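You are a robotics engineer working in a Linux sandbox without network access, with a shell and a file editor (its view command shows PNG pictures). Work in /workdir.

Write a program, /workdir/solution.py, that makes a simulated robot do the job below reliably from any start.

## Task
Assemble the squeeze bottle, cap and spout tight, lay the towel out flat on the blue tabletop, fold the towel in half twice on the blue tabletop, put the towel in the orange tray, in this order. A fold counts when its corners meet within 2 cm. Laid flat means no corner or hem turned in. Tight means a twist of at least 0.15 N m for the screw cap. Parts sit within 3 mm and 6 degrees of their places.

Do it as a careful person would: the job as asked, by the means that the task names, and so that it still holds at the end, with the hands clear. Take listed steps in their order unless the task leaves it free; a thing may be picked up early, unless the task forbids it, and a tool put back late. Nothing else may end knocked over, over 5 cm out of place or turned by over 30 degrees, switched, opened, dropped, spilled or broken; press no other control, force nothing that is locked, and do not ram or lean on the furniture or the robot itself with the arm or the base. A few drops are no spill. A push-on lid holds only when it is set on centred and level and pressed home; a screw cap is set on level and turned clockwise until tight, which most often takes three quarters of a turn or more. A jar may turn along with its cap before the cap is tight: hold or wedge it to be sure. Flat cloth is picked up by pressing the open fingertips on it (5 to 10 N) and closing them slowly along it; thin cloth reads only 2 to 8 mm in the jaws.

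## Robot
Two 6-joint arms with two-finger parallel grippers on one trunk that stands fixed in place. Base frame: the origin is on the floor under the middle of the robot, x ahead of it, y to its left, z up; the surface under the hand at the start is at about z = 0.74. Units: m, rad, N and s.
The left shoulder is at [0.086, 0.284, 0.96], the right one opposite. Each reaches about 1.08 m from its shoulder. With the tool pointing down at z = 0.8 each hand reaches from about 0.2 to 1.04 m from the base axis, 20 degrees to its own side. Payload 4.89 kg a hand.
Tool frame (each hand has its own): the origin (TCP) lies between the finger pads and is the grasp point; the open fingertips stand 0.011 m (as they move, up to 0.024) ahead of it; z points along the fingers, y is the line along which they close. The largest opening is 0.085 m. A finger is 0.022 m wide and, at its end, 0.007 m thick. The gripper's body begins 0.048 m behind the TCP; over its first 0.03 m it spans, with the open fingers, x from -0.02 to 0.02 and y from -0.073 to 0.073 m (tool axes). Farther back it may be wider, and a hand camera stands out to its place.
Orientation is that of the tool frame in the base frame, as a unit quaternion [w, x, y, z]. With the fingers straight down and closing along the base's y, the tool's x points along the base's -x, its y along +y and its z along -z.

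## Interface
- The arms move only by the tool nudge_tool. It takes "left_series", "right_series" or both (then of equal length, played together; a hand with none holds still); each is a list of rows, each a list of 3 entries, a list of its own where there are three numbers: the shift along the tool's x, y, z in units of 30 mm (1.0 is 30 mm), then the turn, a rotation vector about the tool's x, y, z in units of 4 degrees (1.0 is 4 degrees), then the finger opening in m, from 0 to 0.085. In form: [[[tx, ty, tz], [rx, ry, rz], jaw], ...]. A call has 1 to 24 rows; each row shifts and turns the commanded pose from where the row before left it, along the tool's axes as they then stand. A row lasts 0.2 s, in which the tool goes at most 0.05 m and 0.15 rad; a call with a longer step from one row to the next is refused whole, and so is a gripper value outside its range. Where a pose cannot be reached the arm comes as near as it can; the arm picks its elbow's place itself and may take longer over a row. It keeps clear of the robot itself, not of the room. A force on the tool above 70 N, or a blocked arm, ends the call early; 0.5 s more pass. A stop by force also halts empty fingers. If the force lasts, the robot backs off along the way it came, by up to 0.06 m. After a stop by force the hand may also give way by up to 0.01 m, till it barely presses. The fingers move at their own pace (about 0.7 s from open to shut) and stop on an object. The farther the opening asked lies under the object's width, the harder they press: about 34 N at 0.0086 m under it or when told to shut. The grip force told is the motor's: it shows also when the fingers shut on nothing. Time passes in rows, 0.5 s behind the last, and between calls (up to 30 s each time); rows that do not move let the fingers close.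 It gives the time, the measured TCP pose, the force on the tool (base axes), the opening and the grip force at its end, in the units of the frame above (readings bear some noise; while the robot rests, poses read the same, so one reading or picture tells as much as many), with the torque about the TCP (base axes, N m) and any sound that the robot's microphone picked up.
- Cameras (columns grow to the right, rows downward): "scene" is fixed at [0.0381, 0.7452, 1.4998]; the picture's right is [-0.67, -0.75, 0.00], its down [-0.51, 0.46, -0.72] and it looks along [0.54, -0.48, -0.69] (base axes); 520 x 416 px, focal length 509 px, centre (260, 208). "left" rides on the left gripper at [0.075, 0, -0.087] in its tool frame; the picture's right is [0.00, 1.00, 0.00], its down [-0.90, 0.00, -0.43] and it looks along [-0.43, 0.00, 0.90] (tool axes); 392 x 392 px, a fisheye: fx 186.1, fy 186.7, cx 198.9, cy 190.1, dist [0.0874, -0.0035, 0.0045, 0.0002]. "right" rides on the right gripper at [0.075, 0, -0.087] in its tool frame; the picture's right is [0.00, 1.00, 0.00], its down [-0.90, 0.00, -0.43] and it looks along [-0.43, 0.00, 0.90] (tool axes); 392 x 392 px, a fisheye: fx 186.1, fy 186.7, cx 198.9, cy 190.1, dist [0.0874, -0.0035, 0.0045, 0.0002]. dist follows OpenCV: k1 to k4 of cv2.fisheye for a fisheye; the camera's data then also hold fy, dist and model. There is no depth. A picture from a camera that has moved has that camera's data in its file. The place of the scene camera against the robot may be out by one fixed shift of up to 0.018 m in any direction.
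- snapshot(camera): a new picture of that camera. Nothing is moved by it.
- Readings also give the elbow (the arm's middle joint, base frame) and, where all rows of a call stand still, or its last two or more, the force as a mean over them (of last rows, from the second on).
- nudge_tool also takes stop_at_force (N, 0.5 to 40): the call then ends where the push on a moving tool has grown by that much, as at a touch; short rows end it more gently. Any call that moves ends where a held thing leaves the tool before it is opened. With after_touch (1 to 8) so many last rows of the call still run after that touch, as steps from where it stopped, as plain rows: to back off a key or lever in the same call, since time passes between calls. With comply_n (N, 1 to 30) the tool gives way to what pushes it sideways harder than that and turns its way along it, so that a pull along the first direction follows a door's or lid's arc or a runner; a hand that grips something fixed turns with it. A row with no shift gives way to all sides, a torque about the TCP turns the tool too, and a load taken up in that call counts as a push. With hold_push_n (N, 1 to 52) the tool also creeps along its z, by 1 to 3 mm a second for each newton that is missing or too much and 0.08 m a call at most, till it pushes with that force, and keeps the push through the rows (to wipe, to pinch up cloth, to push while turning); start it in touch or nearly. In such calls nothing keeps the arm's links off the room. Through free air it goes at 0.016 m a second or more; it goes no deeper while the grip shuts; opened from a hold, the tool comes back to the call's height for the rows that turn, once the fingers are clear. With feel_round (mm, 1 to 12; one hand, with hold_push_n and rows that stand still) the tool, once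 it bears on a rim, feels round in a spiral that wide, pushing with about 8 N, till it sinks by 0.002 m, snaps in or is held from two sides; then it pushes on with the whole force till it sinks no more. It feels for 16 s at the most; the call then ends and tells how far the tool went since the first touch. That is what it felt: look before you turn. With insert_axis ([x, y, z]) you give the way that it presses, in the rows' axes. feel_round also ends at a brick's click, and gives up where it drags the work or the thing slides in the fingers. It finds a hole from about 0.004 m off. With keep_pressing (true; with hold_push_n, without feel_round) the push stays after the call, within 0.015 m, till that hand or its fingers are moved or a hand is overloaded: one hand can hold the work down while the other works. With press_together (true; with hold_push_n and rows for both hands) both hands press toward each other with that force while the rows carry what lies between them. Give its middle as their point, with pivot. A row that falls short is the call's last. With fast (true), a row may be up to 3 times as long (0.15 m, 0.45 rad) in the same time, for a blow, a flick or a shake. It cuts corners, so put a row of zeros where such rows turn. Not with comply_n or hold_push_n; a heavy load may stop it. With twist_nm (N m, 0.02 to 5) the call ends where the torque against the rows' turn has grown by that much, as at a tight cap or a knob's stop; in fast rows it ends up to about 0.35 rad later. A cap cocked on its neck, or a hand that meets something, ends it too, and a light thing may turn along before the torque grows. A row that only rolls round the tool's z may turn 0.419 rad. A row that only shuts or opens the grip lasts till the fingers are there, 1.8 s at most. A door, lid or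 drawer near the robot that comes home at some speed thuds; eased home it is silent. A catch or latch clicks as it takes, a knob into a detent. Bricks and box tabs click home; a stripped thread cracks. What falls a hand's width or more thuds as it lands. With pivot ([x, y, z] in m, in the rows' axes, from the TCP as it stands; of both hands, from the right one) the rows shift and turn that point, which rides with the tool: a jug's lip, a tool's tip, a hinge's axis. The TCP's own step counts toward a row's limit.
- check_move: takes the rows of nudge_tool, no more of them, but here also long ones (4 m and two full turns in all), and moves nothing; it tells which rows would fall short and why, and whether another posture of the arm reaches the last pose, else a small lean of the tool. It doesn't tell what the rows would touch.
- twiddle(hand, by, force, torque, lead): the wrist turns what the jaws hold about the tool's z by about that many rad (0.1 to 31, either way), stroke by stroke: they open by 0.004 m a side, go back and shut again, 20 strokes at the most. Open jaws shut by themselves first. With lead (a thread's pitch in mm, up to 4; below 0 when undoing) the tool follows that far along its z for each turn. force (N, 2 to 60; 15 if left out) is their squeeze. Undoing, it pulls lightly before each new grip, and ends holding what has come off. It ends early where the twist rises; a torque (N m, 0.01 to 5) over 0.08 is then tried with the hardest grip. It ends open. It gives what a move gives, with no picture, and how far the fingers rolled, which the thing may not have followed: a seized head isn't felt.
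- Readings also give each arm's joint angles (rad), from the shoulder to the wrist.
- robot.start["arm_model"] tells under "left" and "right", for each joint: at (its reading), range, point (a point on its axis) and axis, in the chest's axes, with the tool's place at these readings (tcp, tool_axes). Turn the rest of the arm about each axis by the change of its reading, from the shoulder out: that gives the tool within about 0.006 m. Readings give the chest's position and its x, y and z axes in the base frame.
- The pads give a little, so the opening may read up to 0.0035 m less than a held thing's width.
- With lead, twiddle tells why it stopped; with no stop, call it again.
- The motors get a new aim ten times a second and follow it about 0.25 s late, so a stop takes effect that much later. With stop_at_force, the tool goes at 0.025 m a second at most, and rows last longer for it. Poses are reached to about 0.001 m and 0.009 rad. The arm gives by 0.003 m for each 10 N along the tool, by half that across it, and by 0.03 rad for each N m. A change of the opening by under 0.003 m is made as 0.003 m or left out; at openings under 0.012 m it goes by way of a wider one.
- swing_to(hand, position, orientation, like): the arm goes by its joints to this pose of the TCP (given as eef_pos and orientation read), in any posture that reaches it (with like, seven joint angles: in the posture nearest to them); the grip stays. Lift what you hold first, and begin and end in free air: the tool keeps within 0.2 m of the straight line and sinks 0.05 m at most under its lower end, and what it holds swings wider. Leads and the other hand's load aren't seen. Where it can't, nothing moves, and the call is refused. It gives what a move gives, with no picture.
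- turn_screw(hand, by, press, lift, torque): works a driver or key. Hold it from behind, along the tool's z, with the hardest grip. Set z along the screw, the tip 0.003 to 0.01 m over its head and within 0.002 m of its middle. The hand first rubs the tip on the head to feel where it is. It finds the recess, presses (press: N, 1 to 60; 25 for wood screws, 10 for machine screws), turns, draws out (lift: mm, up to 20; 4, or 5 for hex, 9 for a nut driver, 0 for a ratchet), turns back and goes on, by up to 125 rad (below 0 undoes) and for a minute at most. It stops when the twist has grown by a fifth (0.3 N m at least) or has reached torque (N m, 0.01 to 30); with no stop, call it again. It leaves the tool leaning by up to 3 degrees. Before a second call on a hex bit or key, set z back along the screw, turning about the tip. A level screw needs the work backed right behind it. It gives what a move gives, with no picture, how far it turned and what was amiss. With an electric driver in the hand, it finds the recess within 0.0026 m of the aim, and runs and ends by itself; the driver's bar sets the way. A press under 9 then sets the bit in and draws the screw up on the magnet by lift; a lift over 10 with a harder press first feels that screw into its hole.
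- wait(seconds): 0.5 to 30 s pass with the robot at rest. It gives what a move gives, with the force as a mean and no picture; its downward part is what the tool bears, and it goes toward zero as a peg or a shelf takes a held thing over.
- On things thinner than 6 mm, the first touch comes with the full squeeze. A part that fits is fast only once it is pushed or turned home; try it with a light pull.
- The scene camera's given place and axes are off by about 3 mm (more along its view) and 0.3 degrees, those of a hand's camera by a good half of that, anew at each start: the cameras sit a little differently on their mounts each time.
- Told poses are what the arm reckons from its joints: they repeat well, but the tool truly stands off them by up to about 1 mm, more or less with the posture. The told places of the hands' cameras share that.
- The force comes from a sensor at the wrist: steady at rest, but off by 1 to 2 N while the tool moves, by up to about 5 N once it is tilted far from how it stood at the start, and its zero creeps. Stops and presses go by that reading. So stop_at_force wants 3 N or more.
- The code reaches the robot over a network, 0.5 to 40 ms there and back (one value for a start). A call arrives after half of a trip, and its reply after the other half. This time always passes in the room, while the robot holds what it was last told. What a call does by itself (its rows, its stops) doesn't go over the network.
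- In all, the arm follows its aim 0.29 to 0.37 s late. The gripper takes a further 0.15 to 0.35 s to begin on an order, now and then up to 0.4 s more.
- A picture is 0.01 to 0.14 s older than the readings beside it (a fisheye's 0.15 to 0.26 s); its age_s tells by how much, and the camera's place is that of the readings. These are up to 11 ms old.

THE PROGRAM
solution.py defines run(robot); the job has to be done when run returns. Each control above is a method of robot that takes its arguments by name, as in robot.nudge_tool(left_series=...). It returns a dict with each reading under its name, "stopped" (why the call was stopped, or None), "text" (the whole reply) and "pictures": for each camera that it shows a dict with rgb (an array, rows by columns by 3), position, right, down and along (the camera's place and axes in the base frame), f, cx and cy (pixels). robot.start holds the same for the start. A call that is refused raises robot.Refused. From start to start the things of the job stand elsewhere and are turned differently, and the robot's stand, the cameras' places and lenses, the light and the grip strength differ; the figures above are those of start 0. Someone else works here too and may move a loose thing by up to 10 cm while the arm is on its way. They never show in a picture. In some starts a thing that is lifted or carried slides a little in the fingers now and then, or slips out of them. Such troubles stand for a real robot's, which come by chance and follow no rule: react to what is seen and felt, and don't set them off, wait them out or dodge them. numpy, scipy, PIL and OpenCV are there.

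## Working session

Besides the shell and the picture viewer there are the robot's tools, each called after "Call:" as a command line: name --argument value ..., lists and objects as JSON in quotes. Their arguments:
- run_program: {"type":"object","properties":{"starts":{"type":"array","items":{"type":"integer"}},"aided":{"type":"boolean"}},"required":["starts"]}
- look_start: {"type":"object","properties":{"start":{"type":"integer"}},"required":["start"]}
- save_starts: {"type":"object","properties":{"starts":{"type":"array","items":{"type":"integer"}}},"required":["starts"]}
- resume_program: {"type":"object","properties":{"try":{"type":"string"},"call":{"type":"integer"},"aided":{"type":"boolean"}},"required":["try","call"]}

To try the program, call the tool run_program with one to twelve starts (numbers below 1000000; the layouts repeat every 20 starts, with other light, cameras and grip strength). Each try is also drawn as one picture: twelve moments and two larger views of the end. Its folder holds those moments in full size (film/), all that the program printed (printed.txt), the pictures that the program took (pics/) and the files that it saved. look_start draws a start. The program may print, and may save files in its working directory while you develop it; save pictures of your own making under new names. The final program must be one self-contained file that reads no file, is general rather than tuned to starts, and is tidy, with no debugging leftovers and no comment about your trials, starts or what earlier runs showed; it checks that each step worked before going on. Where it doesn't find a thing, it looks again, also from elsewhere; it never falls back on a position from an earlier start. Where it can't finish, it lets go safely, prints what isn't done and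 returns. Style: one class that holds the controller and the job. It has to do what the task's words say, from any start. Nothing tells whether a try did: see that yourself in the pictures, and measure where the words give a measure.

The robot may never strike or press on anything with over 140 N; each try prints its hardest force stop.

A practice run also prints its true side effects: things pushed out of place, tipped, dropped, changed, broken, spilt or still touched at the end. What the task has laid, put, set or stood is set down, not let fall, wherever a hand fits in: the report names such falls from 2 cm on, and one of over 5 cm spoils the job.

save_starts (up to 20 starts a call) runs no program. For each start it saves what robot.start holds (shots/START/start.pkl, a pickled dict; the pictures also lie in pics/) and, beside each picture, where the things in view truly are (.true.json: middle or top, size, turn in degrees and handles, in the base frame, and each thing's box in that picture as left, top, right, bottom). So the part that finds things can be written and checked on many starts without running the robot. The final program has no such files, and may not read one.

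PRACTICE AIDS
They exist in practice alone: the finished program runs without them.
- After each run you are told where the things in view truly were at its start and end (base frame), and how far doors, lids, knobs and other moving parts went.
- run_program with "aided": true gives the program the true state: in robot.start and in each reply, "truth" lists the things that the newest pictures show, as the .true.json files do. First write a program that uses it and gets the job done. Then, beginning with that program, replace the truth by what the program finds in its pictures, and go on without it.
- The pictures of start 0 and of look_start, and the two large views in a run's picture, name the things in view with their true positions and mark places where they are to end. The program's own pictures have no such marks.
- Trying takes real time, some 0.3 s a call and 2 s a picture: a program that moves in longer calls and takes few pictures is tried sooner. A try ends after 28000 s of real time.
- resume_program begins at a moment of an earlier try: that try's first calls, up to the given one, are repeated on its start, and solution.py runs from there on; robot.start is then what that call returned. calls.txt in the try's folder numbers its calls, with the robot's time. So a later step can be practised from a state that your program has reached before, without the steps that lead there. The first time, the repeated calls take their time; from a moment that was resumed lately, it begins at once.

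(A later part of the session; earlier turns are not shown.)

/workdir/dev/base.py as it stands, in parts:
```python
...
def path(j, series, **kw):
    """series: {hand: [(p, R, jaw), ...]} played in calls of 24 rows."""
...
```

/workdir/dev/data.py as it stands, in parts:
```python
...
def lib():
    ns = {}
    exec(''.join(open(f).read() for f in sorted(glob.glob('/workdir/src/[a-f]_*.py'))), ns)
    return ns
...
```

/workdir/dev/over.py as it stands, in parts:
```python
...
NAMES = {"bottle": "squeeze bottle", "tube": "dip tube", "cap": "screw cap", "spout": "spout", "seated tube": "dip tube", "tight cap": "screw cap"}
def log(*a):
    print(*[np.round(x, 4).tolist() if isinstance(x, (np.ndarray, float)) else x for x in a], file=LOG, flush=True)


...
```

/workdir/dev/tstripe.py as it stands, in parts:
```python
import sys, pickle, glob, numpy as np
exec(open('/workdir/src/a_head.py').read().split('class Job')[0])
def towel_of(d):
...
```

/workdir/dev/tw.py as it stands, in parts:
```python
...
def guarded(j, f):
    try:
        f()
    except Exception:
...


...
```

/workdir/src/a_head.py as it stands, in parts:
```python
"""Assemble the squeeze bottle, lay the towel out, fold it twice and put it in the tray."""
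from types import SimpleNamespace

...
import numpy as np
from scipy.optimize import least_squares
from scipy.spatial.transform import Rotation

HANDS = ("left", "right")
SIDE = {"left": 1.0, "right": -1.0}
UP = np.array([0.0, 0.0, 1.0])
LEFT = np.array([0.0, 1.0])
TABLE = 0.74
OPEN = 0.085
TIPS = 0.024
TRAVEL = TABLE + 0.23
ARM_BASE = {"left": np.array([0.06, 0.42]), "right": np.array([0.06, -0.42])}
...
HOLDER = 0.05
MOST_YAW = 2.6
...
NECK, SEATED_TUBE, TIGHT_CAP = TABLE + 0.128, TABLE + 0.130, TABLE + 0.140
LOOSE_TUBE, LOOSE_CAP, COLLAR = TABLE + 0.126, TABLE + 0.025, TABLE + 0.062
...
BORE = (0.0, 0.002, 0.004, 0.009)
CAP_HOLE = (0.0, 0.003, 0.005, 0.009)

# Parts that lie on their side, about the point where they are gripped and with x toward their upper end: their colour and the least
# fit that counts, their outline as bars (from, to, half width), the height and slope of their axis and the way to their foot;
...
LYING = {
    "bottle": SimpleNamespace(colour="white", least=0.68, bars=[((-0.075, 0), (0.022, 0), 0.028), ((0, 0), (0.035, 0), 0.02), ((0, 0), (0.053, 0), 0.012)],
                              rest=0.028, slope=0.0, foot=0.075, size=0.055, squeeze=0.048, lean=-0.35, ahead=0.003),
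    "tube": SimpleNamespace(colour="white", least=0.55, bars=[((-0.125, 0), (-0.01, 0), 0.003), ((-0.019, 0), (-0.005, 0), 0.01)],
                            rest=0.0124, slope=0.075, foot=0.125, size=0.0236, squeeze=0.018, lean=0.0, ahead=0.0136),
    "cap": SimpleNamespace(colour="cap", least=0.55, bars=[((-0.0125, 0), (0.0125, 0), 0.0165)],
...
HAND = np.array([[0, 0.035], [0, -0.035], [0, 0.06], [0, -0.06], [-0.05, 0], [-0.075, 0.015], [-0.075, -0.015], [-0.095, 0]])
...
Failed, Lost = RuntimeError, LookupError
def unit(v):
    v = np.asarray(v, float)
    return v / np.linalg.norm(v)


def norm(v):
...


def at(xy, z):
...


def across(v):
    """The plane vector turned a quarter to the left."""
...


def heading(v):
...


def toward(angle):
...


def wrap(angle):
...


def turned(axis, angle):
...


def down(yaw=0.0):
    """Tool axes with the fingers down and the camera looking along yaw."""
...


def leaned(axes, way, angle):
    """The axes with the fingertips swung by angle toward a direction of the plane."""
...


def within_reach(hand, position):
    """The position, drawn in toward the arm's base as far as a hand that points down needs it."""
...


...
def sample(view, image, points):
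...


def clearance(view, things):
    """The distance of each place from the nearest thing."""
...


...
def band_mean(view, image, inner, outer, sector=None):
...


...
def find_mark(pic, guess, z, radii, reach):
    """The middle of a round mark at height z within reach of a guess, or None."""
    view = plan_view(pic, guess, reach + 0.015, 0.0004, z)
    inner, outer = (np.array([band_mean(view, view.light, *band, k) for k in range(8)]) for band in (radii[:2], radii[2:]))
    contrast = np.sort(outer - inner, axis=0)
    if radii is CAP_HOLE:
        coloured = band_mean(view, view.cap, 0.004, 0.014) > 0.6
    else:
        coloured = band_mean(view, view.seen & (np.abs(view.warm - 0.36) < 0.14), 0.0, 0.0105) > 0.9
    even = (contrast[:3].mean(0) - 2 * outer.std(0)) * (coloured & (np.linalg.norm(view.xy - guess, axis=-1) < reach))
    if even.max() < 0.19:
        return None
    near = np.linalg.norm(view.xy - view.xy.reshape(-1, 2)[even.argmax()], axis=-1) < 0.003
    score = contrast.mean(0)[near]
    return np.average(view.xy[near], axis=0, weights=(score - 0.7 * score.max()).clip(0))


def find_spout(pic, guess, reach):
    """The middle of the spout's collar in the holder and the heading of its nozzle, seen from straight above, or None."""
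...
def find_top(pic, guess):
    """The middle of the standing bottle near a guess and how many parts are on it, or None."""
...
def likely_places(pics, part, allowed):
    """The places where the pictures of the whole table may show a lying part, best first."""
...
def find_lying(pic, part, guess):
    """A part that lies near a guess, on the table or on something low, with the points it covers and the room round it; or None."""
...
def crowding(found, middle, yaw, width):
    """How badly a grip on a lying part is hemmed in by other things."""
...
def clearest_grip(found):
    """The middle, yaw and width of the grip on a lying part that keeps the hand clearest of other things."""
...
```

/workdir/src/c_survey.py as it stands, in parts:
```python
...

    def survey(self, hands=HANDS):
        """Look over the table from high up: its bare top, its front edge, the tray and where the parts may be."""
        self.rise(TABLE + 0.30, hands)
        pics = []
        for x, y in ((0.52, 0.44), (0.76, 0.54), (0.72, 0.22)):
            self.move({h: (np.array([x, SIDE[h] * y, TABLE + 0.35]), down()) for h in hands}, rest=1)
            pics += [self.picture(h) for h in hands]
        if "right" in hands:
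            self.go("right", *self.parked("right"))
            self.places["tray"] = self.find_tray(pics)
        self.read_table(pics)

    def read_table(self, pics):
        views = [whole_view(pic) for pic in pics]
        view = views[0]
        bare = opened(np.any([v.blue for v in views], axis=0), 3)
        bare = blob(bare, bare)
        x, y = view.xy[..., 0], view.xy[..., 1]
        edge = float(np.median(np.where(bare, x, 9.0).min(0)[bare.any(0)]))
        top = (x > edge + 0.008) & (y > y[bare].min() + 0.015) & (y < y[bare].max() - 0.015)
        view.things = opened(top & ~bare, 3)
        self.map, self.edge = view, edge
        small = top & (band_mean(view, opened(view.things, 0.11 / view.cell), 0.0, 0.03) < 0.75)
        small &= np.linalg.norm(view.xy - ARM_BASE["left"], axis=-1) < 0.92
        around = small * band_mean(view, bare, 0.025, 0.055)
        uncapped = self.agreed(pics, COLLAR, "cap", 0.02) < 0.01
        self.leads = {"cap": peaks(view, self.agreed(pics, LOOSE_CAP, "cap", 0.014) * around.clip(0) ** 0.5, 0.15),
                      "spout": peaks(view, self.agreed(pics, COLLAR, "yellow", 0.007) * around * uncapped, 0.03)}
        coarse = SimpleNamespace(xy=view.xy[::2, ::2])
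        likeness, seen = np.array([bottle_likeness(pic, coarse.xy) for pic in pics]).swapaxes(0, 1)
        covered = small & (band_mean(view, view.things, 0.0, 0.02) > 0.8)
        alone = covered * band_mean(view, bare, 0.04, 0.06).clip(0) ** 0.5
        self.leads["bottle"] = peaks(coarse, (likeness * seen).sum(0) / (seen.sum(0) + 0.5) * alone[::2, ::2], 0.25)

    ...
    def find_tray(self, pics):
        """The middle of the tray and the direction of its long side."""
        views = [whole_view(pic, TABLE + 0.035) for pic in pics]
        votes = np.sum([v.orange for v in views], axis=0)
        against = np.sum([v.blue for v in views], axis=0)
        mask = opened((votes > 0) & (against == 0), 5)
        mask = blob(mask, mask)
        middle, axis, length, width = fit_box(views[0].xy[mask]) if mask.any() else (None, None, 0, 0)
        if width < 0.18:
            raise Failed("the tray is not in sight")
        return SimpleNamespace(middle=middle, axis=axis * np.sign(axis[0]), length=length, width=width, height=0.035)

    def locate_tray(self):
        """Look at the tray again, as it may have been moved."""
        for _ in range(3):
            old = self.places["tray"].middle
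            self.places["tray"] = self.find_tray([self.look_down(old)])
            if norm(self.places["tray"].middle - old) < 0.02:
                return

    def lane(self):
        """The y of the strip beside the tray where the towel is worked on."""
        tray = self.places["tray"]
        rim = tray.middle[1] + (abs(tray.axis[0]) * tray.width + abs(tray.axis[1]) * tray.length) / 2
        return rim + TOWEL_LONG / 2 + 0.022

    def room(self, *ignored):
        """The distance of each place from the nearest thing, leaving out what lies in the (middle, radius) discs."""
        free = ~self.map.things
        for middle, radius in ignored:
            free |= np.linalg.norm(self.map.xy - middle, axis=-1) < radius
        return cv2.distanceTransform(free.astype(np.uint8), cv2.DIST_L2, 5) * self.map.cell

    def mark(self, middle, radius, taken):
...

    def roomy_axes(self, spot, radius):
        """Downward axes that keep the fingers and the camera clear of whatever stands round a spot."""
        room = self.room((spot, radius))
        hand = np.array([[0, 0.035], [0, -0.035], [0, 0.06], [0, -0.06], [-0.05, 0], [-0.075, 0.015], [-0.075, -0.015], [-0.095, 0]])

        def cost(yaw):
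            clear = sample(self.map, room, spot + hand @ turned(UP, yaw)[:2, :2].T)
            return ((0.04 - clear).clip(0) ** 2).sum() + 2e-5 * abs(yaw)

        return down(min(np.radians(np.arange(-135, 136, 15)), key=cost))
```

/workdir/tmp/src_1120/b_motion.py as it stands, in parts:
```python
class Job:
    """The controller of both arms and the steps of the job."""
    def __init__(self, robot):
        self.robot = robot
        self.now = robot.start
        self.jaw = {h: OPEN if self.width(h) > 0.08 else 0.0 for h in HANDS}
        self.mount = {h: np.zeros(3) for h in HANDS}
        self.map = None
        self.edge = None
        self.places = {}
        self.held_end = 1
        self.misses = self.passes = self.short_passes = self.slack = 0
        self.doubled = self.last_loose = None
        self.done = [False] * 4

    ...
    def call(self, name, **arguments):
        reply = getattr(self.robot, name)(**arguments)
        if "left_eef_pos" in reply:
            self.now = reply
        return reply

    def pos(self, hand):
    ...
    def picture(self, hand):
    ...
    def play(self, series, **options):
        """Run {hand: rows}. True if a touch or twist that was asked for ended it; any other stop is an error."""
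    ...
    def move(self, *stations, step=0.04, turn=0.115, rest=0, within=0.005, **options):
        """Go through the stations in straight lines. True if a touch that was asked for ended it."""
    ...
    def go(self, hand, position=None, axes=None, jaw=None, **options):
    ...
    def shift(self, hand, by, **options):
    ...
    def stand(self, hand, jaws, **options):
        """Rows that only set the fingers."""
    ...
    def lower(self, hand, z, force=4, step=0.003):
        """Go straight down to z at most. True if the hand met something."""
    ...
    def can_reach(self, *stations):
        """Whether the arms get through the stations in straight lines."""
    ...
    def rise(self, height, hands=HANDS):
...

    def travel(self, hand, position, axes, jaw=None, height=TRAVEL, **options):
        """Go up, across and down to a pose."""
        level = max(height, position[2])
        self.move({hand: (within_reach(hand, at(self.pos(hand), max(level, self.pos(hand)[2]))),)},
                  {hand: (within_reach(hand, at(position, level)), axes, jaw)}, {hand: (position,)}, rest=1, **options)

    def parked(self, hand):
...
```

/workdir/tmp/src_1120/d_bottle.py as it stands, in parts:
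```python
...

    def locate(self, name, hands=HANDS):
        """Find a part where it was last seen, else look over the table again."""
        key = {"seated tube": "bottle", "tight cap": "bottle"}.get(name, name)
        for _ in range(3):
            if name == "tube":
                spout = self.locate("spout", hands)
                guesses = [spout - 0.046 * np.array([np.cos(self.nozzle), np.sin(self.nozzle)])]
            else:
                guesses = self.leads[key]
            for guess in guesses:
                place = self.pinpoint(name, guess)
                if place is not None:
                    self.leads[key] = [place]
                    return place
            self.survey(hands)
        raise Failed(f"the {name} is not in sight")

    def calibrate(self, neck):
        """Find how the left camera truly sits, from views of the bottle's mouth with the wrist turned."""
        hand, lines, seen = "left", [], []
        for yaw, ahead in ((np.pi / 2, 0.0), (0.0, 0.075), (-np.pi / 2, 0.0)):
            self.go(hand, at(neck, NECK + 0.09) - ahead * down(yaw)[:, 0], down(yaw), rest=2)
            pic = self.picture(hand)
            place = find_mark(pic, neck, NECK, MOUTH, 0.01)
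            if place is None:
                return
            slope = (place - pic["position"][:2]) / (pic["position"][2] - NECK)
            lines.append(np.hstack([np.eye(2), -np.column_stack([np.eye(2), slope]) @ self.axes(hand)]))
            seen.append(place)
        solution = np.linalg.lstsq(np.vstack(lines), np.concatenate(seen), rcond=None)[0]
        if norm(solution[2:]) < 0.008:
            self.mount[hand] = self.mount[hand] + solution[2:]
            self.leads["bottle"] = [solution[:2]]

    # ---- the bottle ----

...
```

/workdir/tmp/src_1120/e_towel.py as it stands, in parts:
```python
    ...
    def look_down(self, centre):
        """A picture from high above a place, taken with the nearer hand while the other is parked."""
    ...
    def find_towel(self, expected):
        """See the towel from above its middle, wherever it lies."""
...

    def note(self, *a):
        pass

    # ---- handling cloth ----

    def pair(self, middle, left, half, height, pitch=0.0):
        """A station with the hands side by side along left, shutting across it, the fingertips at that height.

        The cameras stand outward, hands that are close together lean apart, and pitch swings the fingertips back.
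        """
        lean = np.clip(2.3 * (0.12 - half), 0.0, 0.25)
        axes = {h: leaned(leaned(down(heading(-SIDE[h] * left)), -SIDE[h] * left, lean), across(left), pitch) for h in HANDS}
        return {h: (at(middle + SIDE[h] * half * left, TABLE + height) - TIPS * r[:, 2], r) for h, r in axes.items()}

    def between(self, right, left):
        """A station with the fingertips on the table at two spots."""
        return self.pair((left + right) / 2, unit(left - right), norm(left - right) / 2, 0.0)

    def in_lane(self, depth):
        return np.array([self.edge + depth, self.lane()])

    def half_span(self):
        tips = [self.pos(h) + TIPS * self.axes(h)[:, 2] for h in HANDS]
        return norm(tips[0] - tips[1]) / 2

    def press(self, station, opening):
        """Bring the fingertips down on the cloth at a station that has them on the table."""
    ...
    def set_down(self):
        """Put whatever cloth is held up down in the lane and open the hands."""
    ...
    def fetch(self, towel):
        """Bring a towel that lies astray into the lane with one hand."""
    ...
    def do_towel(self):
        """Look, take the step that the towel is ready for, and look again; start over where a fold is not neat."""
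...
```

```bash
cd /workdir; python3 - <<'E'
p='src/a_head.py'; s=open(p).read()
s=s.replace('''# Parts that lie on their side''','''# Parts that stand: the height of the TCP and of their foot when they are gripped, their width there and the opening asked.
STANDING = {"bottle": (NECK + 0.01, TABLE, 0.0246, 0.0), "tube": (LOOSE_TUBE + 0.019, TABLE + 0.006, 0.0236, 0.018),
            "cap": (LOOSE_CAP + 0.008, TABLE, 0.0328, 0.0), "spout": (COLLAR + 0.017, COLLAR - 0.018, 0.0127, 0.0)}

# Parts that lie on their side''')
open(p,'w').write(s)

p='src/b_motion.py'; s=open(p).read()
s=s.replace('''        self.map = None
        self.edge = None
        self.places = {}
''','''        self.map = self.edge = self.pictures = None
        self.places, self.leads, self.surveys = {}, {}, 0
        self.held = self.origin = self.foot = self.lean = self.upright = None
        self.spot = self.parts = self.nozzle = None
        self.steadied = self.tight = self.snapped = False
''')
s=s.replace('''        reply = getattr(self.robot, name)(**arguments)
''','''        try:
            reply = getattr(self.robot, name)(**arguments)
        except self.robot.Refused as error:
            raise Failed(str(error)) from error
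''')
s=s.replace('''        level = max(height, position[2])
''','''        level = max(height + self.hanging(), position[2])
''')
s=s.replace('''    def travel(''','''    def hanging(self):
        """How much higher the left hand must keep for what hangs from it."""
        return 0.06 if self.held == "tube" else 0.0

    def travel(''')
open(p,'w').write(s)

p='src/c_survey.py'; s=open(p).read()
a=s.index("    def survey("); b=s.index("    def read_table(")
s=s[:a]+'''    def survey(self):
        """Look over the table from high up, each time from other places: its top, its front edge, the tray and where the parts may be."""
        hands = ["left"] if self.steadied else HANDS
        back, out = ((0.0, 0.0), (0.07, 0.12), (0.035, 0.06))[self.surveys % 3]
        self.surveys += 1
        self.rise(TABLE + 0.30, hands)
        self.pictures = []
        for x, y in ((0.52, 0.44), (0.76, 0.54), (0.72, 0.22)):
            self.move({h: (np.array([x - back, SIDE[h] * (y + out), TABLE + 0.35]), down(), None if self.held and h == "left" else OPEN)
                       for h in hands}, rest=1)
            self.pictures += [self.picture(h) for h in hands]
        if "right" in hands:
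            self.go("right", *self.parked("right"))
            self.places["tray"] = self.find_tray(self.pictures) or self.places.get("tray")
        self.read_table(self.pictures)

'''+s[b:]
s=s.replace('''        small &= np.linalg.norm(view.xy - ARM_BASE["left"], axis=-1) < 0.92
''','''        near = np.linalg.norm(view.xy - ARM_BASE["left"], axis=-1) < 0.92
        view.open = top & near & (band_mean(view, bare, 0.035, 0.05) > 0.25)
        small &= near
''')
s=s.replace('''        self.leads = {"cap"''','''        self.leads = {"tube": [], "cap"''')
s=s.replace('''"""The middle of the tray and the direction of its long side."""''','''"""The middle of the tray and the direction of its long side, or None."""''')
s=s.replace('''            raise Failed("the tray is not in sight")
        return SimpleNamespace(middle''','''            return None
        return SimpleNamespace(middle''')
a=s.index("    def locate_tray("); b=s.index("    def lane(")
s=s[:a]+'''    def locate_tray(self):
        """Look at the tray where it was last seen, as it may have been moved; else look over the table."""
        for _ in range(5):
            old = self.places.get("tray")
            self.places["tray"] = new = old and self.find_tray([self.look_down(old.middle)])
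            if new is None:
                self.survey()
            elif norm(new.middle - old.middle) < 0.02:
                return
        raise Lost("the tray is not in sight")

'''+s[b:]
s=s.replace('''        free = ~self.map.things
        for middle, radius in ignored:
            free |= np.linalg.norm(self.map.xy - middle, axis=-1) < radius
        return cv2.distanceTransform(free.astype(np.uint8), cv2.DIST_L2, 5) * self.map.cell
''','''        things = self.map.things.copy()
        for middle, radius in ignored:
            things[np.linalg.norm(self.map.xy - middle, axis=-1) < radius] = False
        return clearance(self.map, things)
''')
a=s.index("    def roomy_axes(")
s=s[:a]+'''    def roomy_axes(self, spot, radius):
        """Downward axes that keep the fingers and the camera clear of whatever stands round a spot."""
        room = self.room((spot, radius))

        def cost(yaw):
            clear = sample(self.map, room, spot + HAND @ turned(UP, yaw)[:2, :2].T)
            return ((0.04 - clear).clip(0) ** 2).sum() + 2e-5 * abs(yaw)

        return down(min(np.radians(np.arange(-135, 136, 15)), key=cost))

    def side_axes(self, position, lean):
        """Axes for the left hand that lean that far with the camera on top, from a side where the wrist has room."""
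        room = self.room((position[:2], 0.06))

        def cost(angle):
            behind = position[:2] - np.outer(np.arange(0.06, 0.34, 0.03), toward(angle))
            return (0.07 - sample(self.map, room, behind)).clip(0).sum() + 0.1 * abs(angle + 2.3)

        for angle in sorted(np.radians(np.arange(-195, -74, 15)), key=cost):
            axes = leaned(down(angle + np.pi), toward(angle), lean)
            if self.can_reach(*[{"left": (position + height * UP, axes)} for height in (0.15, 0.0)]):
                return axes
        raise Failed("the hand can't come from the side")

    def free_spot(self):
        """A place with room all round, in easy reach of the left hand."""
        spots = np.array([self.in_lane(depth) + y * LEFT for depth in np.arange(0.1, 0.33, 0.02) for y in np.arange(-0.1, 0.61, 0.02)])
        strain = np.abs(np.linalg.norm(spots - ARM_BASE["left"], axis=1) - 0.55)
        return spots[(sample(self.map, self.room(), spots).clip(0, 0.15) - strain.clip(0.18) - 0.05 * strain).argmax()]

    def work_spot(self, bottle):
        """A place for the bottle well beside the towel's lane, with room for both hands; where it stands, if that will do."""
        room = self.room((bottle, 0.05))
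        spots = [self.in_lane(depth) + y * LEFT for depth in np.arange(0.06, 0.27, 0.01) for y in np.arange(0.40, 0.51, 0.01)]

        def cost(spot):
            depth, aside = spot - self.in_lane(0.0)
            behind = spot - np.outer([0.08, 0.12, 0.16], unit(spot - ARM_BASE["right"]))
            return (30 * max(0.0, 0.11 - sample(self.map, room, spot)) + 3 * (0.04 - sample(self.map, room, behind)).clip(0).sum()
                    + 30 * max(0.0, norm(spot - ARM_BASE["right"]) - 1.03) + 30 * max(0.0, 0.39 - aside) + 0.5 * aside
                    + 1.5 * abs(depth - 0.16) + 0.2 * (spot is not bottle))

        return min([bottle, *spots], key=cost)

    def low_way(self, start, end):
        """A point to go by so that the bottle, carried low, passes clear of other things; or None."""
        room = self.room((start, 0.05))
        for aside in sorted(np.arange(-0.16, 0.17, 0.02), key=abs):
            via = (start + end) / 2 + aside * across(unit(end - start))
            way = np.vstack([np.linspace(start, via, 30), np.linspace(via, end, 30)])
            if via[0] > self.edge + 0.06 and sample(self.map, room, way).min() > 0.042:
                return via
        return None

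'''
open(p,'w').write(s)

p='src/d_bottle.py'; s=open(p).read()
cal=s[s.index("    def calibrate("):s.index("    # ---- the bottle ----")]
new='''    # ---- finding the bottle and its parts ----

    def look_at(self, name, guess, lying):
        """Look closely near a guess with the left hand. The part as it stands there (or lies, if that may be), or None."""
        hand = "left"
        if name == "spout" and not lying:
            self.travel(hand, within_reach(hand, at(guess, TRAVEL - 0.04) - [0, 0.075, 0]), down(-np.pi / 2))
        else:
            height = TRAVEL + self.hanging() + 0.008 * (name == "bottle") - 0.035 * (name == "cap" and not lying)
            self.travel(hand, within_reach(hand, at(guess, height) + [0.015 + self.hanging() / 4, 0, 0]), down())
        pic, place = self.picture(hand), None
        if name == "bottle":
            place, self.parts = find_top(pic, guess) or (None, self.parts)
        elif name == "cap":
            place = find_mark(pic, guess, LOOSE_CAP, CAP_HOLE, 0.03)
        elif not lying and name == "tube":
            place = find_mark(pic, guess, LOOSE_TUBE, BORE, 0.03)
        elif not lying:
            place, self.nozzle = find_spout(pic, guess, 0.05) or (None, self.nozzle)
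        if place is not None:
            return SimpleNamespace(place=place, up=None)
        return find_lying(pic, LYING[name], guess) if lying else None

    def pinpoint(self, name, guess, lying=False):
        """The part, looked at again until it is where the camera was aimed; or None."""
        for _ in range(4):
            found = self.look_at(name, guess, lying)
            if found is None or norm(found.place - guess) < 0.006:
                return found
            guess = found.place
        return None

    def guesses(self, name):
        """The places to look for a part, and whether it may lie there. The tube stands behind the spout in the holder."""
        for lead in self.leads["spout"] if name == "tube" else ():
            spout = self.pinpoint("spout", lead)
            if spout is not None:
                self.leads["spout"] = [spout.place]
                yield spout.place - 0.046 * toward(self.nozzle), False
        yield from ((lead, False) for lead in self.leads[name])
        yield from ((lead, True) for lead in likely_places(self.pictures, LYING[name], self.map.open) + self.leads[name])

    def find(self, name, guess=None):
        """Find a part where it was last seen, else look over the table again, in the end with the towel moved."""
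        for attempt in range(5):
            for lead, lying in chain([(guess, True)] if guess is not None and not attempt else [], self.guesses(name)):
                found = self.pinpoint(name, lead, lying)
                if found is not None:
                    self.leads[name] = [found.place] if found.up is None else []
                    return found
            if attempt == 2 and not self.held and not self.steadied:
                self.fetch(self.find_towel(self.in_lane(0.22)))
            self.survey()
        raise Lost(f"the {name} is not in sight")

    def standing_bottle(self, parts):
        """The place of the bottle, which has to stand with so many parts on it."""
        found = self.find("bottle")
        if found.up is not None or self.parts != parts:
            raise Failed("the bottle is not as it was")
        return found.place

'''+cal+'''    # ---- handling them ----

    def grasp(self, name, position, axes, size, squeeze=0.0, gap=0.018, within=0.003):
        """Come down on a part of that size with the left hand and shut the fingers on it."""
        hand = "left"
        self.travel(hand, position + 0.04 * UP, axes, size + gap, height=min(TRAVEL, self.pos(hand)[2]), within=0.0006)
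        if self.lower(hand, position[2], step=0.005):
            raise Failed(f"the fingers met something on the way to the {name}")
        self.go(hand, position, axes, within=0.0005)
        self.stand(hand, [size + gap / 3, squeeze, squeeze])
        self.held, self.origin = name, (position, axes)
        if self.width(hand) < 0.002 or abs(self.width(hand) - size) > within:
            self.origin = None
            raise Failed(f"the {name} is not in the fingers")

    def release(self):
        hand = "left"
        self.held = self.origin = None
        self.stand(hand, [min(OPEN, self.width(hand) + 0.016)] * 2)
        self.shift(hand, -0.05 * self.axes(hand)[:, 2], step=0.025, within=1)
        self.rise(TRAVEL, [hand])

    def take(self, name, found):
        """Pick a part up as it stands or lies. Note where its foot is in the hand, and what lean of the tool sets it upright."""
        hand = "left"
        if found.up is None:
            grip, foot, size, squeeze = STANDING[name]
            axes = down(np.clip(self.nozzle, -MOST_YAW, MOST_YAW)) if name == "spout" else down()
            if name in ("bottle", "cap"):
                axes = self.roomy_axes(found.place, 0.05 if name == "bottle" else 0.025)
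            self.grasp(name, at(found.place, grip), axes, size, squeeze)
            self.foot, self.lean = np.array([0.0, 0.0, grip - foot]), 0.0
        else:
            part = LYING[name]
            axes, grip = leaned(down(heading(-found.up)), found.up, part.lean), at(found.place, TABLE + found.base + part.rest)
            self.grasp(name, grip - part.ahead * axes[:, 2], axes, part.size, part.squeeze, gap=0.012)
            foot = grip - part.foot * at(found.up * np.cos(part.slope), np.sin(part.slope))
            self.foot, self.lean = axes.T @ (foot - self.origin[0]), part.lean + np.pi / 2 - part.slope
        self.shift(hand, (0.15 if name == "tube" else 0.014) * UP, step=0.015 if name == "tube" else 0.004)

    def find_free(self, name, guess=None):
        """Find a part. One that lies hemmed in, or awkwardly turned, is first carried to a free place."""
        hand, found = "left", self.find(name, guess)
        if found.up is None:
            return found
        needed = heading(-found.up)
        if abs(needed) < MOST_YAW and (found.base or crowding(found, found.place, needed, LYING[name].size) < 0.02):
            return found
        middle, yaw, width = clearest_grip(found)
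        spot, new_yaw = self.free_spot(), np.clip(wrap(yaw - needed), -MOST_YAW, MOST_YAW)
        self.grasp(name, at(middle, TABLE + found.base + TIPS + 0.002), down(yaw), width, max(0.0, width - 0.012), gap=0.01, within=0.02)
        self.travel(hand, at(spot, TABLE + TIPS + 0.015), down(new_yaw), height=TRAVEL - 0.04)
        self.lower(hand, TABLE + TIPS + 0.002, force=3)
        self.release()
        return self.find(name, spot + turned(UP, new_yaw - yaw)[:2, :2] @ (found.place - middle))

    def aim(self, place, z, **options):
        """Bring the foot of the held part, upright, to a place."""
        return self.go("left", at(place, z) - self.upright @ self.foot, self.upright, **options)

    def foot_height(self):
        return (self.pos("left") + self.axes("left") @ self.foot)[2]

    def poise(self, place, z):
        """Turn the held part upright in free air, and bring its foot to that height over a place."""
        self.upright = down()
        if self.lean:
            self.rise(TRAVEL, ["left"])
            self.upright = self.side_axes(at(place, z + norm(self.foot)), self.lean)
            self.aim(place, max(z + 0.06, TABLE + 0.17), turn=0.09)
        self.aim(place, z, step=0.025, within=0.0005, rest=1)

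    def sink(self, z, force=4, step=0.002):
        """Lower the held part till its foot is at z at most. True if it met something."""
        return self.lower("left", self.pos("left")[2] + z - self.foot_height(), force, step)

    def feel_in(self, push):
        """Feel for the hole under the held part, and push it in. What was heard."""
        rows = [[[0, 0, 0], [0, 0, 0], self.jaw["left"]]] * 4
        return self.call("nudge_tool", left_series=rows, hold_push_n=push, feel_round=4, insert_axis=(self.upright.T @ -UP).tolist())["text"]

    def set_upright(self, name):
        """Tip a fallen bottle or cap over, a quarter turn at a time and always the same way, till it stands."""
        found = self.find_free(name)
        spot = self.free_spot()
        for _ in range(4):
            if found.up is None:
                return found
            self.take(name, found)
            self.poise(spot, TABLE + 0.012)
            self.sink(TABLE - 0.006, force=3)
            self.release()
            found = self.find(name, spot)
            if found.up is not None and name == "cap":
                found.up = unit(self.upright[:2, 2])
        raise Failed(f"the {name} does not stand")

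    def steady_bottle(self, parts):
        """Hold the bottle from the side with the right hand. The place where it then stands."""
        if not self.steadied:
            bottle = self.standing_bottle(parts)
            way = unit(bottle - ARM_BASE["right"])
            axes = leaned(down(heading(way)), way, np.radians(60))
            grip = at(bottle, TABLE + 0.06) - 0.008 * axes[:, 2]
            self.steadied = True
            self.move({"right": (grip + at(-0.07 * way, 0.15), axes, OPEN)}, {"right": (grip + at(-0.07 * way, 0),)}, rest=1)
            if self.go("right", grip, step=0.005, stop_at_force=4):
                raise Failed("the holding hand met something")
            self.stand("right", [0.07, 0.06, 0.05, 0.05])
            if self.width("right") < 0.051:
                raise Failed("the bottle is not in the holding hand")
        return self.standing_bottle(parts)

    def free_bottle(self):
        if self.steadied:
            back = self.pos("right") - 0.07 * at(unit(self.axes("right")[:2, 2]), 0)
            self.stand("right", [max(0.06, self.jaw["right"]), OPEN, OPEN])
            self.move({"right": (back,)}, {"right": (at(back, TABLE + 0.21),)}, step=0.02)
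            self.go("right", *self.parked("right"))
            self.steadied = False

    def clear_hands(self):
        """Put back what the left hand still holds, and take both hands off the work."""
        if self.origin and self.width("left") > 0.002:
            position, axes = self.origin
            self.travel("left", position + (0.02 + 0.7 * self.hanging()) * UP, axes)
            self.lower("left", position[2], force=3)
        self.release()
        self.free_bottle()

    # ---- assembling the bottle ----

    def move_bottle(self, found):
        """Carry the bottle by its neck to the place where it is put together."""
        hand, bottle = "left", found.place
        self.spot = self.work_spot(bottle)
        if norm(self.spot - bottle) < 0.01:
            return
        via = self.low_way(bottle, self.spot)
        self.take("bottle", found)
        way, height = ([bottle, self.spot], 0.15) if via is None else ([via, self.spot], 0.014)
        self.move(*[{hand: (at(p, TABLE + height + self.foot[2]),)} for p in way], {hand: (at(self.spot, TABLE + 0.012 + self.foot[2]),)}, step=0.025, rest=1)
        self.sink(TABLE - 0.006, force=3, step=0.003)
        self.release()
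        self.mark(bottle, 0.05, False)
        self.mark(self.spot, 0.035, True)
        self.leads["bottle"] = [self.spot]

    def fit_tube(self):
        if not self.mount["left"].any():
            self.calibrate(self.leads["bottle"][0])
        self.take("tube", self.find_free("tube"))
        neck = self.standing_bottle(0)
        self.poise(neck, NECK + 0.011)
        if self.aim(neck, NECK - 0.094, step=0.005, stop_at_force=3):
            raise Failed("the tube has missed the neck")
        self.aim(neck, NECK - 0.099, within=0.0005)
        self.sink(NECK - 0.121)
        if self.foot_height() > NECK - 0.11:
            self.feel_in(8)
        self.release()

    def fit_cap(self):
        found = self.set_upright("cap")
        self.take("cap", found)
        self.mark(found.place, 0.025, False)
        self.poise(self.steady_bottle(1), NECK + 0.01)
        self.sink(NECK - 0.018)
        self.screw_cap()

    def feel_cap(self, place):
        """The height of the cap's top, felt with shut fingertips."""
        self.travel("left", at(place, TIGHT_CAP + TIPS + 0.025), down(), 0.0)
        self.lower("left", TIGHT_CAP + TIPS - 0.006, step=0.002)
        top = self.pos("left")[2] - TIPS
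        self.rise(TRAVEL, ["left"])
        return top

    def screw_cap(self, back=0):
        """Press the held cap on its thread, if need be turning it back till it drops in, and screw it tight."""
        hand, place = "left", self.pos("left")[:2]
        self.origin = None
        self.play({hand: [[[0, 0, 0], [0, 0, 0], 0.0]] * 4 + [[[0, 0, 0], [0, 0, -3.0], 0.0]] * back}, hold_push_n=6)
        self.play({hand: [[[0, 0, 0], [0, 0, 2.0], 0.0]] * 8}, hold_push_n=6, twist_nm=0.3)
        reply = self.call("twiddle", hand=hand, by=20, force=15, torque=0.25, lead=3)
        self.release()
        self.tight = "the torque asked" in reply["text"] and self.feel_cap(place) < TIGHT_CAP + 0.003

    def tighten_cap(self):
        place = self.steady_bottle(2)
        self.grasp("cap", at(place, self.feel_cap(place) + 0.008), down(), 0.0328)
        self.screw_cap(back=10)

    def fit_spout(self):
        hand, found = "left", self.find_free("spout")
        if found.up is None:
            axis = toward(self.nozzle)
            self.places["holder"] = SimpleNamespace(middle=found.place - 0.023 * axis, axis=axis, length=0.084, width=0.052, height=HOLDER)
        self.take("spout", found)
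        self.poise(self.steady_bottle(2), TIGHT_CAP + 0.009)
        self.sink(TIGHT_CAP - 0.015)
        heard = self.feel_in(22)
        self.shift(hand, 0.006 * UP, step=0.002, within=1)
        self.snapped = "heard: snap" in heard or self.go(hand, self.pos(hand) + 0.012 * UP, step=0.002, stop_at_force=4)
        if not self.snapped:
            raise Failed("the spout has not snapped in")
        self.release()
        self.free_bottle()

    def do_bottle(self):
        """Look at the bottle, take the step that it is ready for, and look again."""
        for _ in range(20):
            try:
                found = self.find("bottle")
                if found.up is not None:
                    self.set_upright("bottle")
                    self.survey()
                elif self.parts == 3:
                    self.done[0] = self.snapped
                    break
                elif self.parts < 2 and (self.spot is None or norm(found.place - self.spot) > 0.025):
                    self.move_bottle(found)
                elif self.parts == 2 and not self.tight:
                    self.tighten_cap()
                else:
                    (self.fit_tube, self.fit_cap, self.fit_spout)[self.parts]()
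            except Failed as error:
                self.note("mishap", error)
                self.clear_hands()
                self.survey()
        if not self.done[0]:
            raise Failed("the bottle does not come together")
'''
open(p,'w').write(new)
p='src/a_head.py'; s=open(p).read()
s=s.replace("from types import SimpleNamespace","from itertools import chain\nfrom types import SimpleNamespace").replace("from scipy.optimize import least_squares\n","")
open(p,'w').write(s)
E
cat > src/f_run.py <<'E'


    # ---- the whole job ----

    def run(self):
        steps = ("assembling the bottle", "laying the towel out", "folding the towel", "putting the towel in the tray")
        try:
            self.survey()
            if self.places["tray"] is None:
                self.locate_tray()
            self.do_bottle()
            self.do_towel()
        except (Failed, Lost) as error:
            print("Stopped:", error)
        try:
            if self.done[0]:
                self.set_down()
            else:
                self.clear_hands()
            self.rise(TABLE + 0.30)
        except Failed as error:
            print("Could not withdraw:", error)
        missing = [step for step, done in zip(steps, self.done) if not done]
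        print("Not done: " + ", ".join(missing) if missing else "The job is done.")


def run(robot):
    Job(robot).run()
E
grep -n least_squares src/*.py; python3 - <<'E'
p='/workdir/dev/over.py'; s=open(p).read()
a=s.index("    def locate("); b=s.index("    def survey(")
s=s[:a]+'''    def note(self, *a):
        log("  ", self.calls, *a)

    def find(self, name, *a, **k):
        f = super().find(name, *a, **k)
        t = self.truth.get(NAMES[name])
        if f.up is not None:
            log(" lying", self.calls, name, f.place, round(np.degrees(heading(f.up))), "base", f.base, "score", float(f.score), t and (t["centre"], t["tilt"]))
        elif t:
            c = np.array(t["centre"][:2]); y = np.radians(t["yaw"])
            if name == "spout": c = c - 0.0085 * np.array([np.cos(y), np.sin(y)])
            log(" locate", self.calls, name, self.parts if name == "bottle" else "", "err", ((f.place - c) * 1000).round(1))
        return f

    def feel_cap(self, place):
        z = super().feel_cap(place); log("  cap top", z); return z

    def feel_in(self, push):
        z = self.foot_height(); t = super().feel_in(push)
        log("  feel", self.calls, z, self.foot_height(), [l for l in t.split("\\n") if not l.startswith(("left", "right", "time", "chest", "truth"))]); return t

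    def side_axes(self, *a):
        r = super().side_axes(*a); log("  side", round(np.degrees(heading(r[:2, 2])))); return r

'''+s[b:]
open(p,'w').write(s)
E
cat > dev/z2.py <<'E'


class Stop(Exception):
    pass


class D2(Dev):
    """Drops one part on purpose, once, after it has been lifted."""
    victim = None
    cap = 520

    def call(self, name, **a):
        if self.now["time"] - self.robot.start["time"] > self.cap: raise Stop("cap")
        return super().call(name, **a)

    def take(self, name, found):
        super().take(name, found)
        if name in self.victims:
            self.victims.remove(name)
            p = self.pos("left")
            self.go("left", at(p, {"tube": 1.03, "bottle": 0.97}.get(name, 0.96)))
            tilt = {"cap": 2.0, "bottle": 0.9}.get(name, 0.0)
            spot = self.free_spot() if name == "bottle" else (p[:2] + self.spot) / 2 + [0.02, -0.04]
            self.go("left", at(spot, self.pos("left")[2]), down())
            if tilt:
                R = leaned(down(0.8), toward(0.8 - np.pi), min(tilt, 1.5))
                self.go("left", at(spot, 0.88), R)
            self.stand("left", [OPEN] * 3)
            self.call("wait", seconds=2)
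            log("DROP", name, self.calls)
            raise Failed("dropped on purpose")


def run(robot):
    j = D2(robot)
    k = round(robot.start["left_eef_pos"][0] * 1e4) % 6
    T = {t["name"]: t for t in robot.start["truth"]}
    j.victims = VICTIMS.get(round(T["squeeze bottle"]["yaw"]), ["spout"])
    def f():
        j.survey()
        j.do_bottle()
        log("END", j.now["time"], j.done, j.tight, [(n, j.truth[n]["centre"], j.truth[n]["tilt"]) for n in ("squeeze bottle", "dip tube", "screw cap", "spout")])
    guarded(j, f)


VICTIMS = {-37: ["spout"], -96: ["tube"], 119: ["cap"], 81: ["bottle"], -126: ["spout", "tube"], -83: ["cap", "spout"]}
E
sh dev/mk.sh z2; cat > dev/tspot.py <<'E'
import sys; sys.path.insert(0,'/workdir/dev')
from data import *
L=lib(); globals().update(L)
for d in sys.argv[1:]:
    P=[pickle.load(open(f,'rb')) for f in sorted(glob.glob(d+'/p0*.pkl'))[:6]]
    T=P[-1]['truth']; j=Job.__new__(Job); j.places={}; pics=[p['pic'] for p in P]
    j.places["tray"]=j.find_tray(pics); j.read_table(pics)
    b=np.array(T['squeeze bottle']['centre'][:2]); s=j.work_spot(b); o=j.in_lane(0)
    v=j.low_way(b,s) if norm(s-b)>.01 else "stay"
    print(d[5:],'bottle',(b-o).round(2),'spot',(s-o).round(2),'reach',round(norm(s-ARM_BASE['right']),3),'room',round(float(sample(j.map,j.room((b,.05)),s)),3),'via',v if v is None or isinstance(v,str) else (v-o).round(2),'free',(j.free_spot()-o).round(2))
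E
python3 dev/tspot.py runs/018_start* runs/019_start*
```

```text
11:25:07
018_start0 bottle [0.38 0.5 ] spot [0.23 0.4 ] reach 1.009 room 0.11 via [0.3  0.45] free [0.2 0.6]
018_start14 bottle [0.24 0.42] spot [0.16 0.4 ] reach 0.999 room 0.182 via [0.2  0.41] free [0.22 0.6 ]
018_start17 bottle [0.09 0.27] spot [0.14 0.5 ] reach 0.9 room 0.111 via [0.12 0.38] free [0.28 0.6 ]
018_start19 bottle [0.08 0.21] spot [0.16 0.4 ] reach 0.901 room 0.128 via [0.12 0.31] free [0.14 0.42]
018_start3 bottle [0.32 0.25] spot [0.16 0.4 ] reach 0.979 room 0.155 via [0.24 0.33] free [0.2 0.6]
018_start8 bottle [0.36 0.47] spot [0.16 0.4 ] reach 0.998 room 0.213 via [0.26 0.43] free [0.2  0.36]
019_start1 bottle [0.3  0.34] spot [0.25 0.4 ] reach 0.97 room 0.112 via [0.27 0.37] free [0.2  0.54]
019_start10 bottle [0.2  0.28] spot [0.13 0.4 ] reach 0.986 room 0.116 via [0.16 0.34] free [0.12 0.6 ]
019_start11 bottle [0.15 0.36] spot [0.13 0.4 ] reach 1.028 room 0.158 via [0.14 0.38] free [0.14 0.58]
019_start12 bottle [0.23 0.33] spot [0.16 0.4 ] reach 0.985 room 0.151 via [0.2  0.36] free [0.14 0.54]
019_start2 bottle [0.28 0.34] spot [0.21 0.42] reach 0.978 room 0.113 via [0.24 0.38] free [0.22 0.58]
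019_start23 bottle [0.32 0.26] spot [0.16 0.4 ] reach 0.977 room 0.155 via [0.24 0.33] free [0.22 0.56]
019_start4 bottle [0.07 0.16] spot [0.07 0.4 ] reach 0.917 room 0.112 via [0.07 0.28] free [0.26 0.58]
019_start43 bottle [0.32 0.26] spot [0.16 0.4 ] reach 0.974 room 0.154 via [0.24 0.33] free [0.22 0.56]
019_start5 bottle [0.26 0.46] spot [0.16 0.4 ] reach 0.952 room 0.175 via [0.21 0.43] free [0.14 0.6 ]
019_start6 bottle [0.11 0.34] spot [0.16 0.43] reach 0.87 room 0.111 via [0.14 0.38] free [0.24 0.6 ]
019_start7 bottle [0.2  0.27] spot [0.07 0.4 ] reach 0.869 room 0.114 via [0.14 0.33] free [0.28 0.58]
019_start9 bottle [0.45 0.47] spot [0.16 0.4 ] reach 0.955 room 0.162 via [0.3  0.44] free [0.28 0.52]
```

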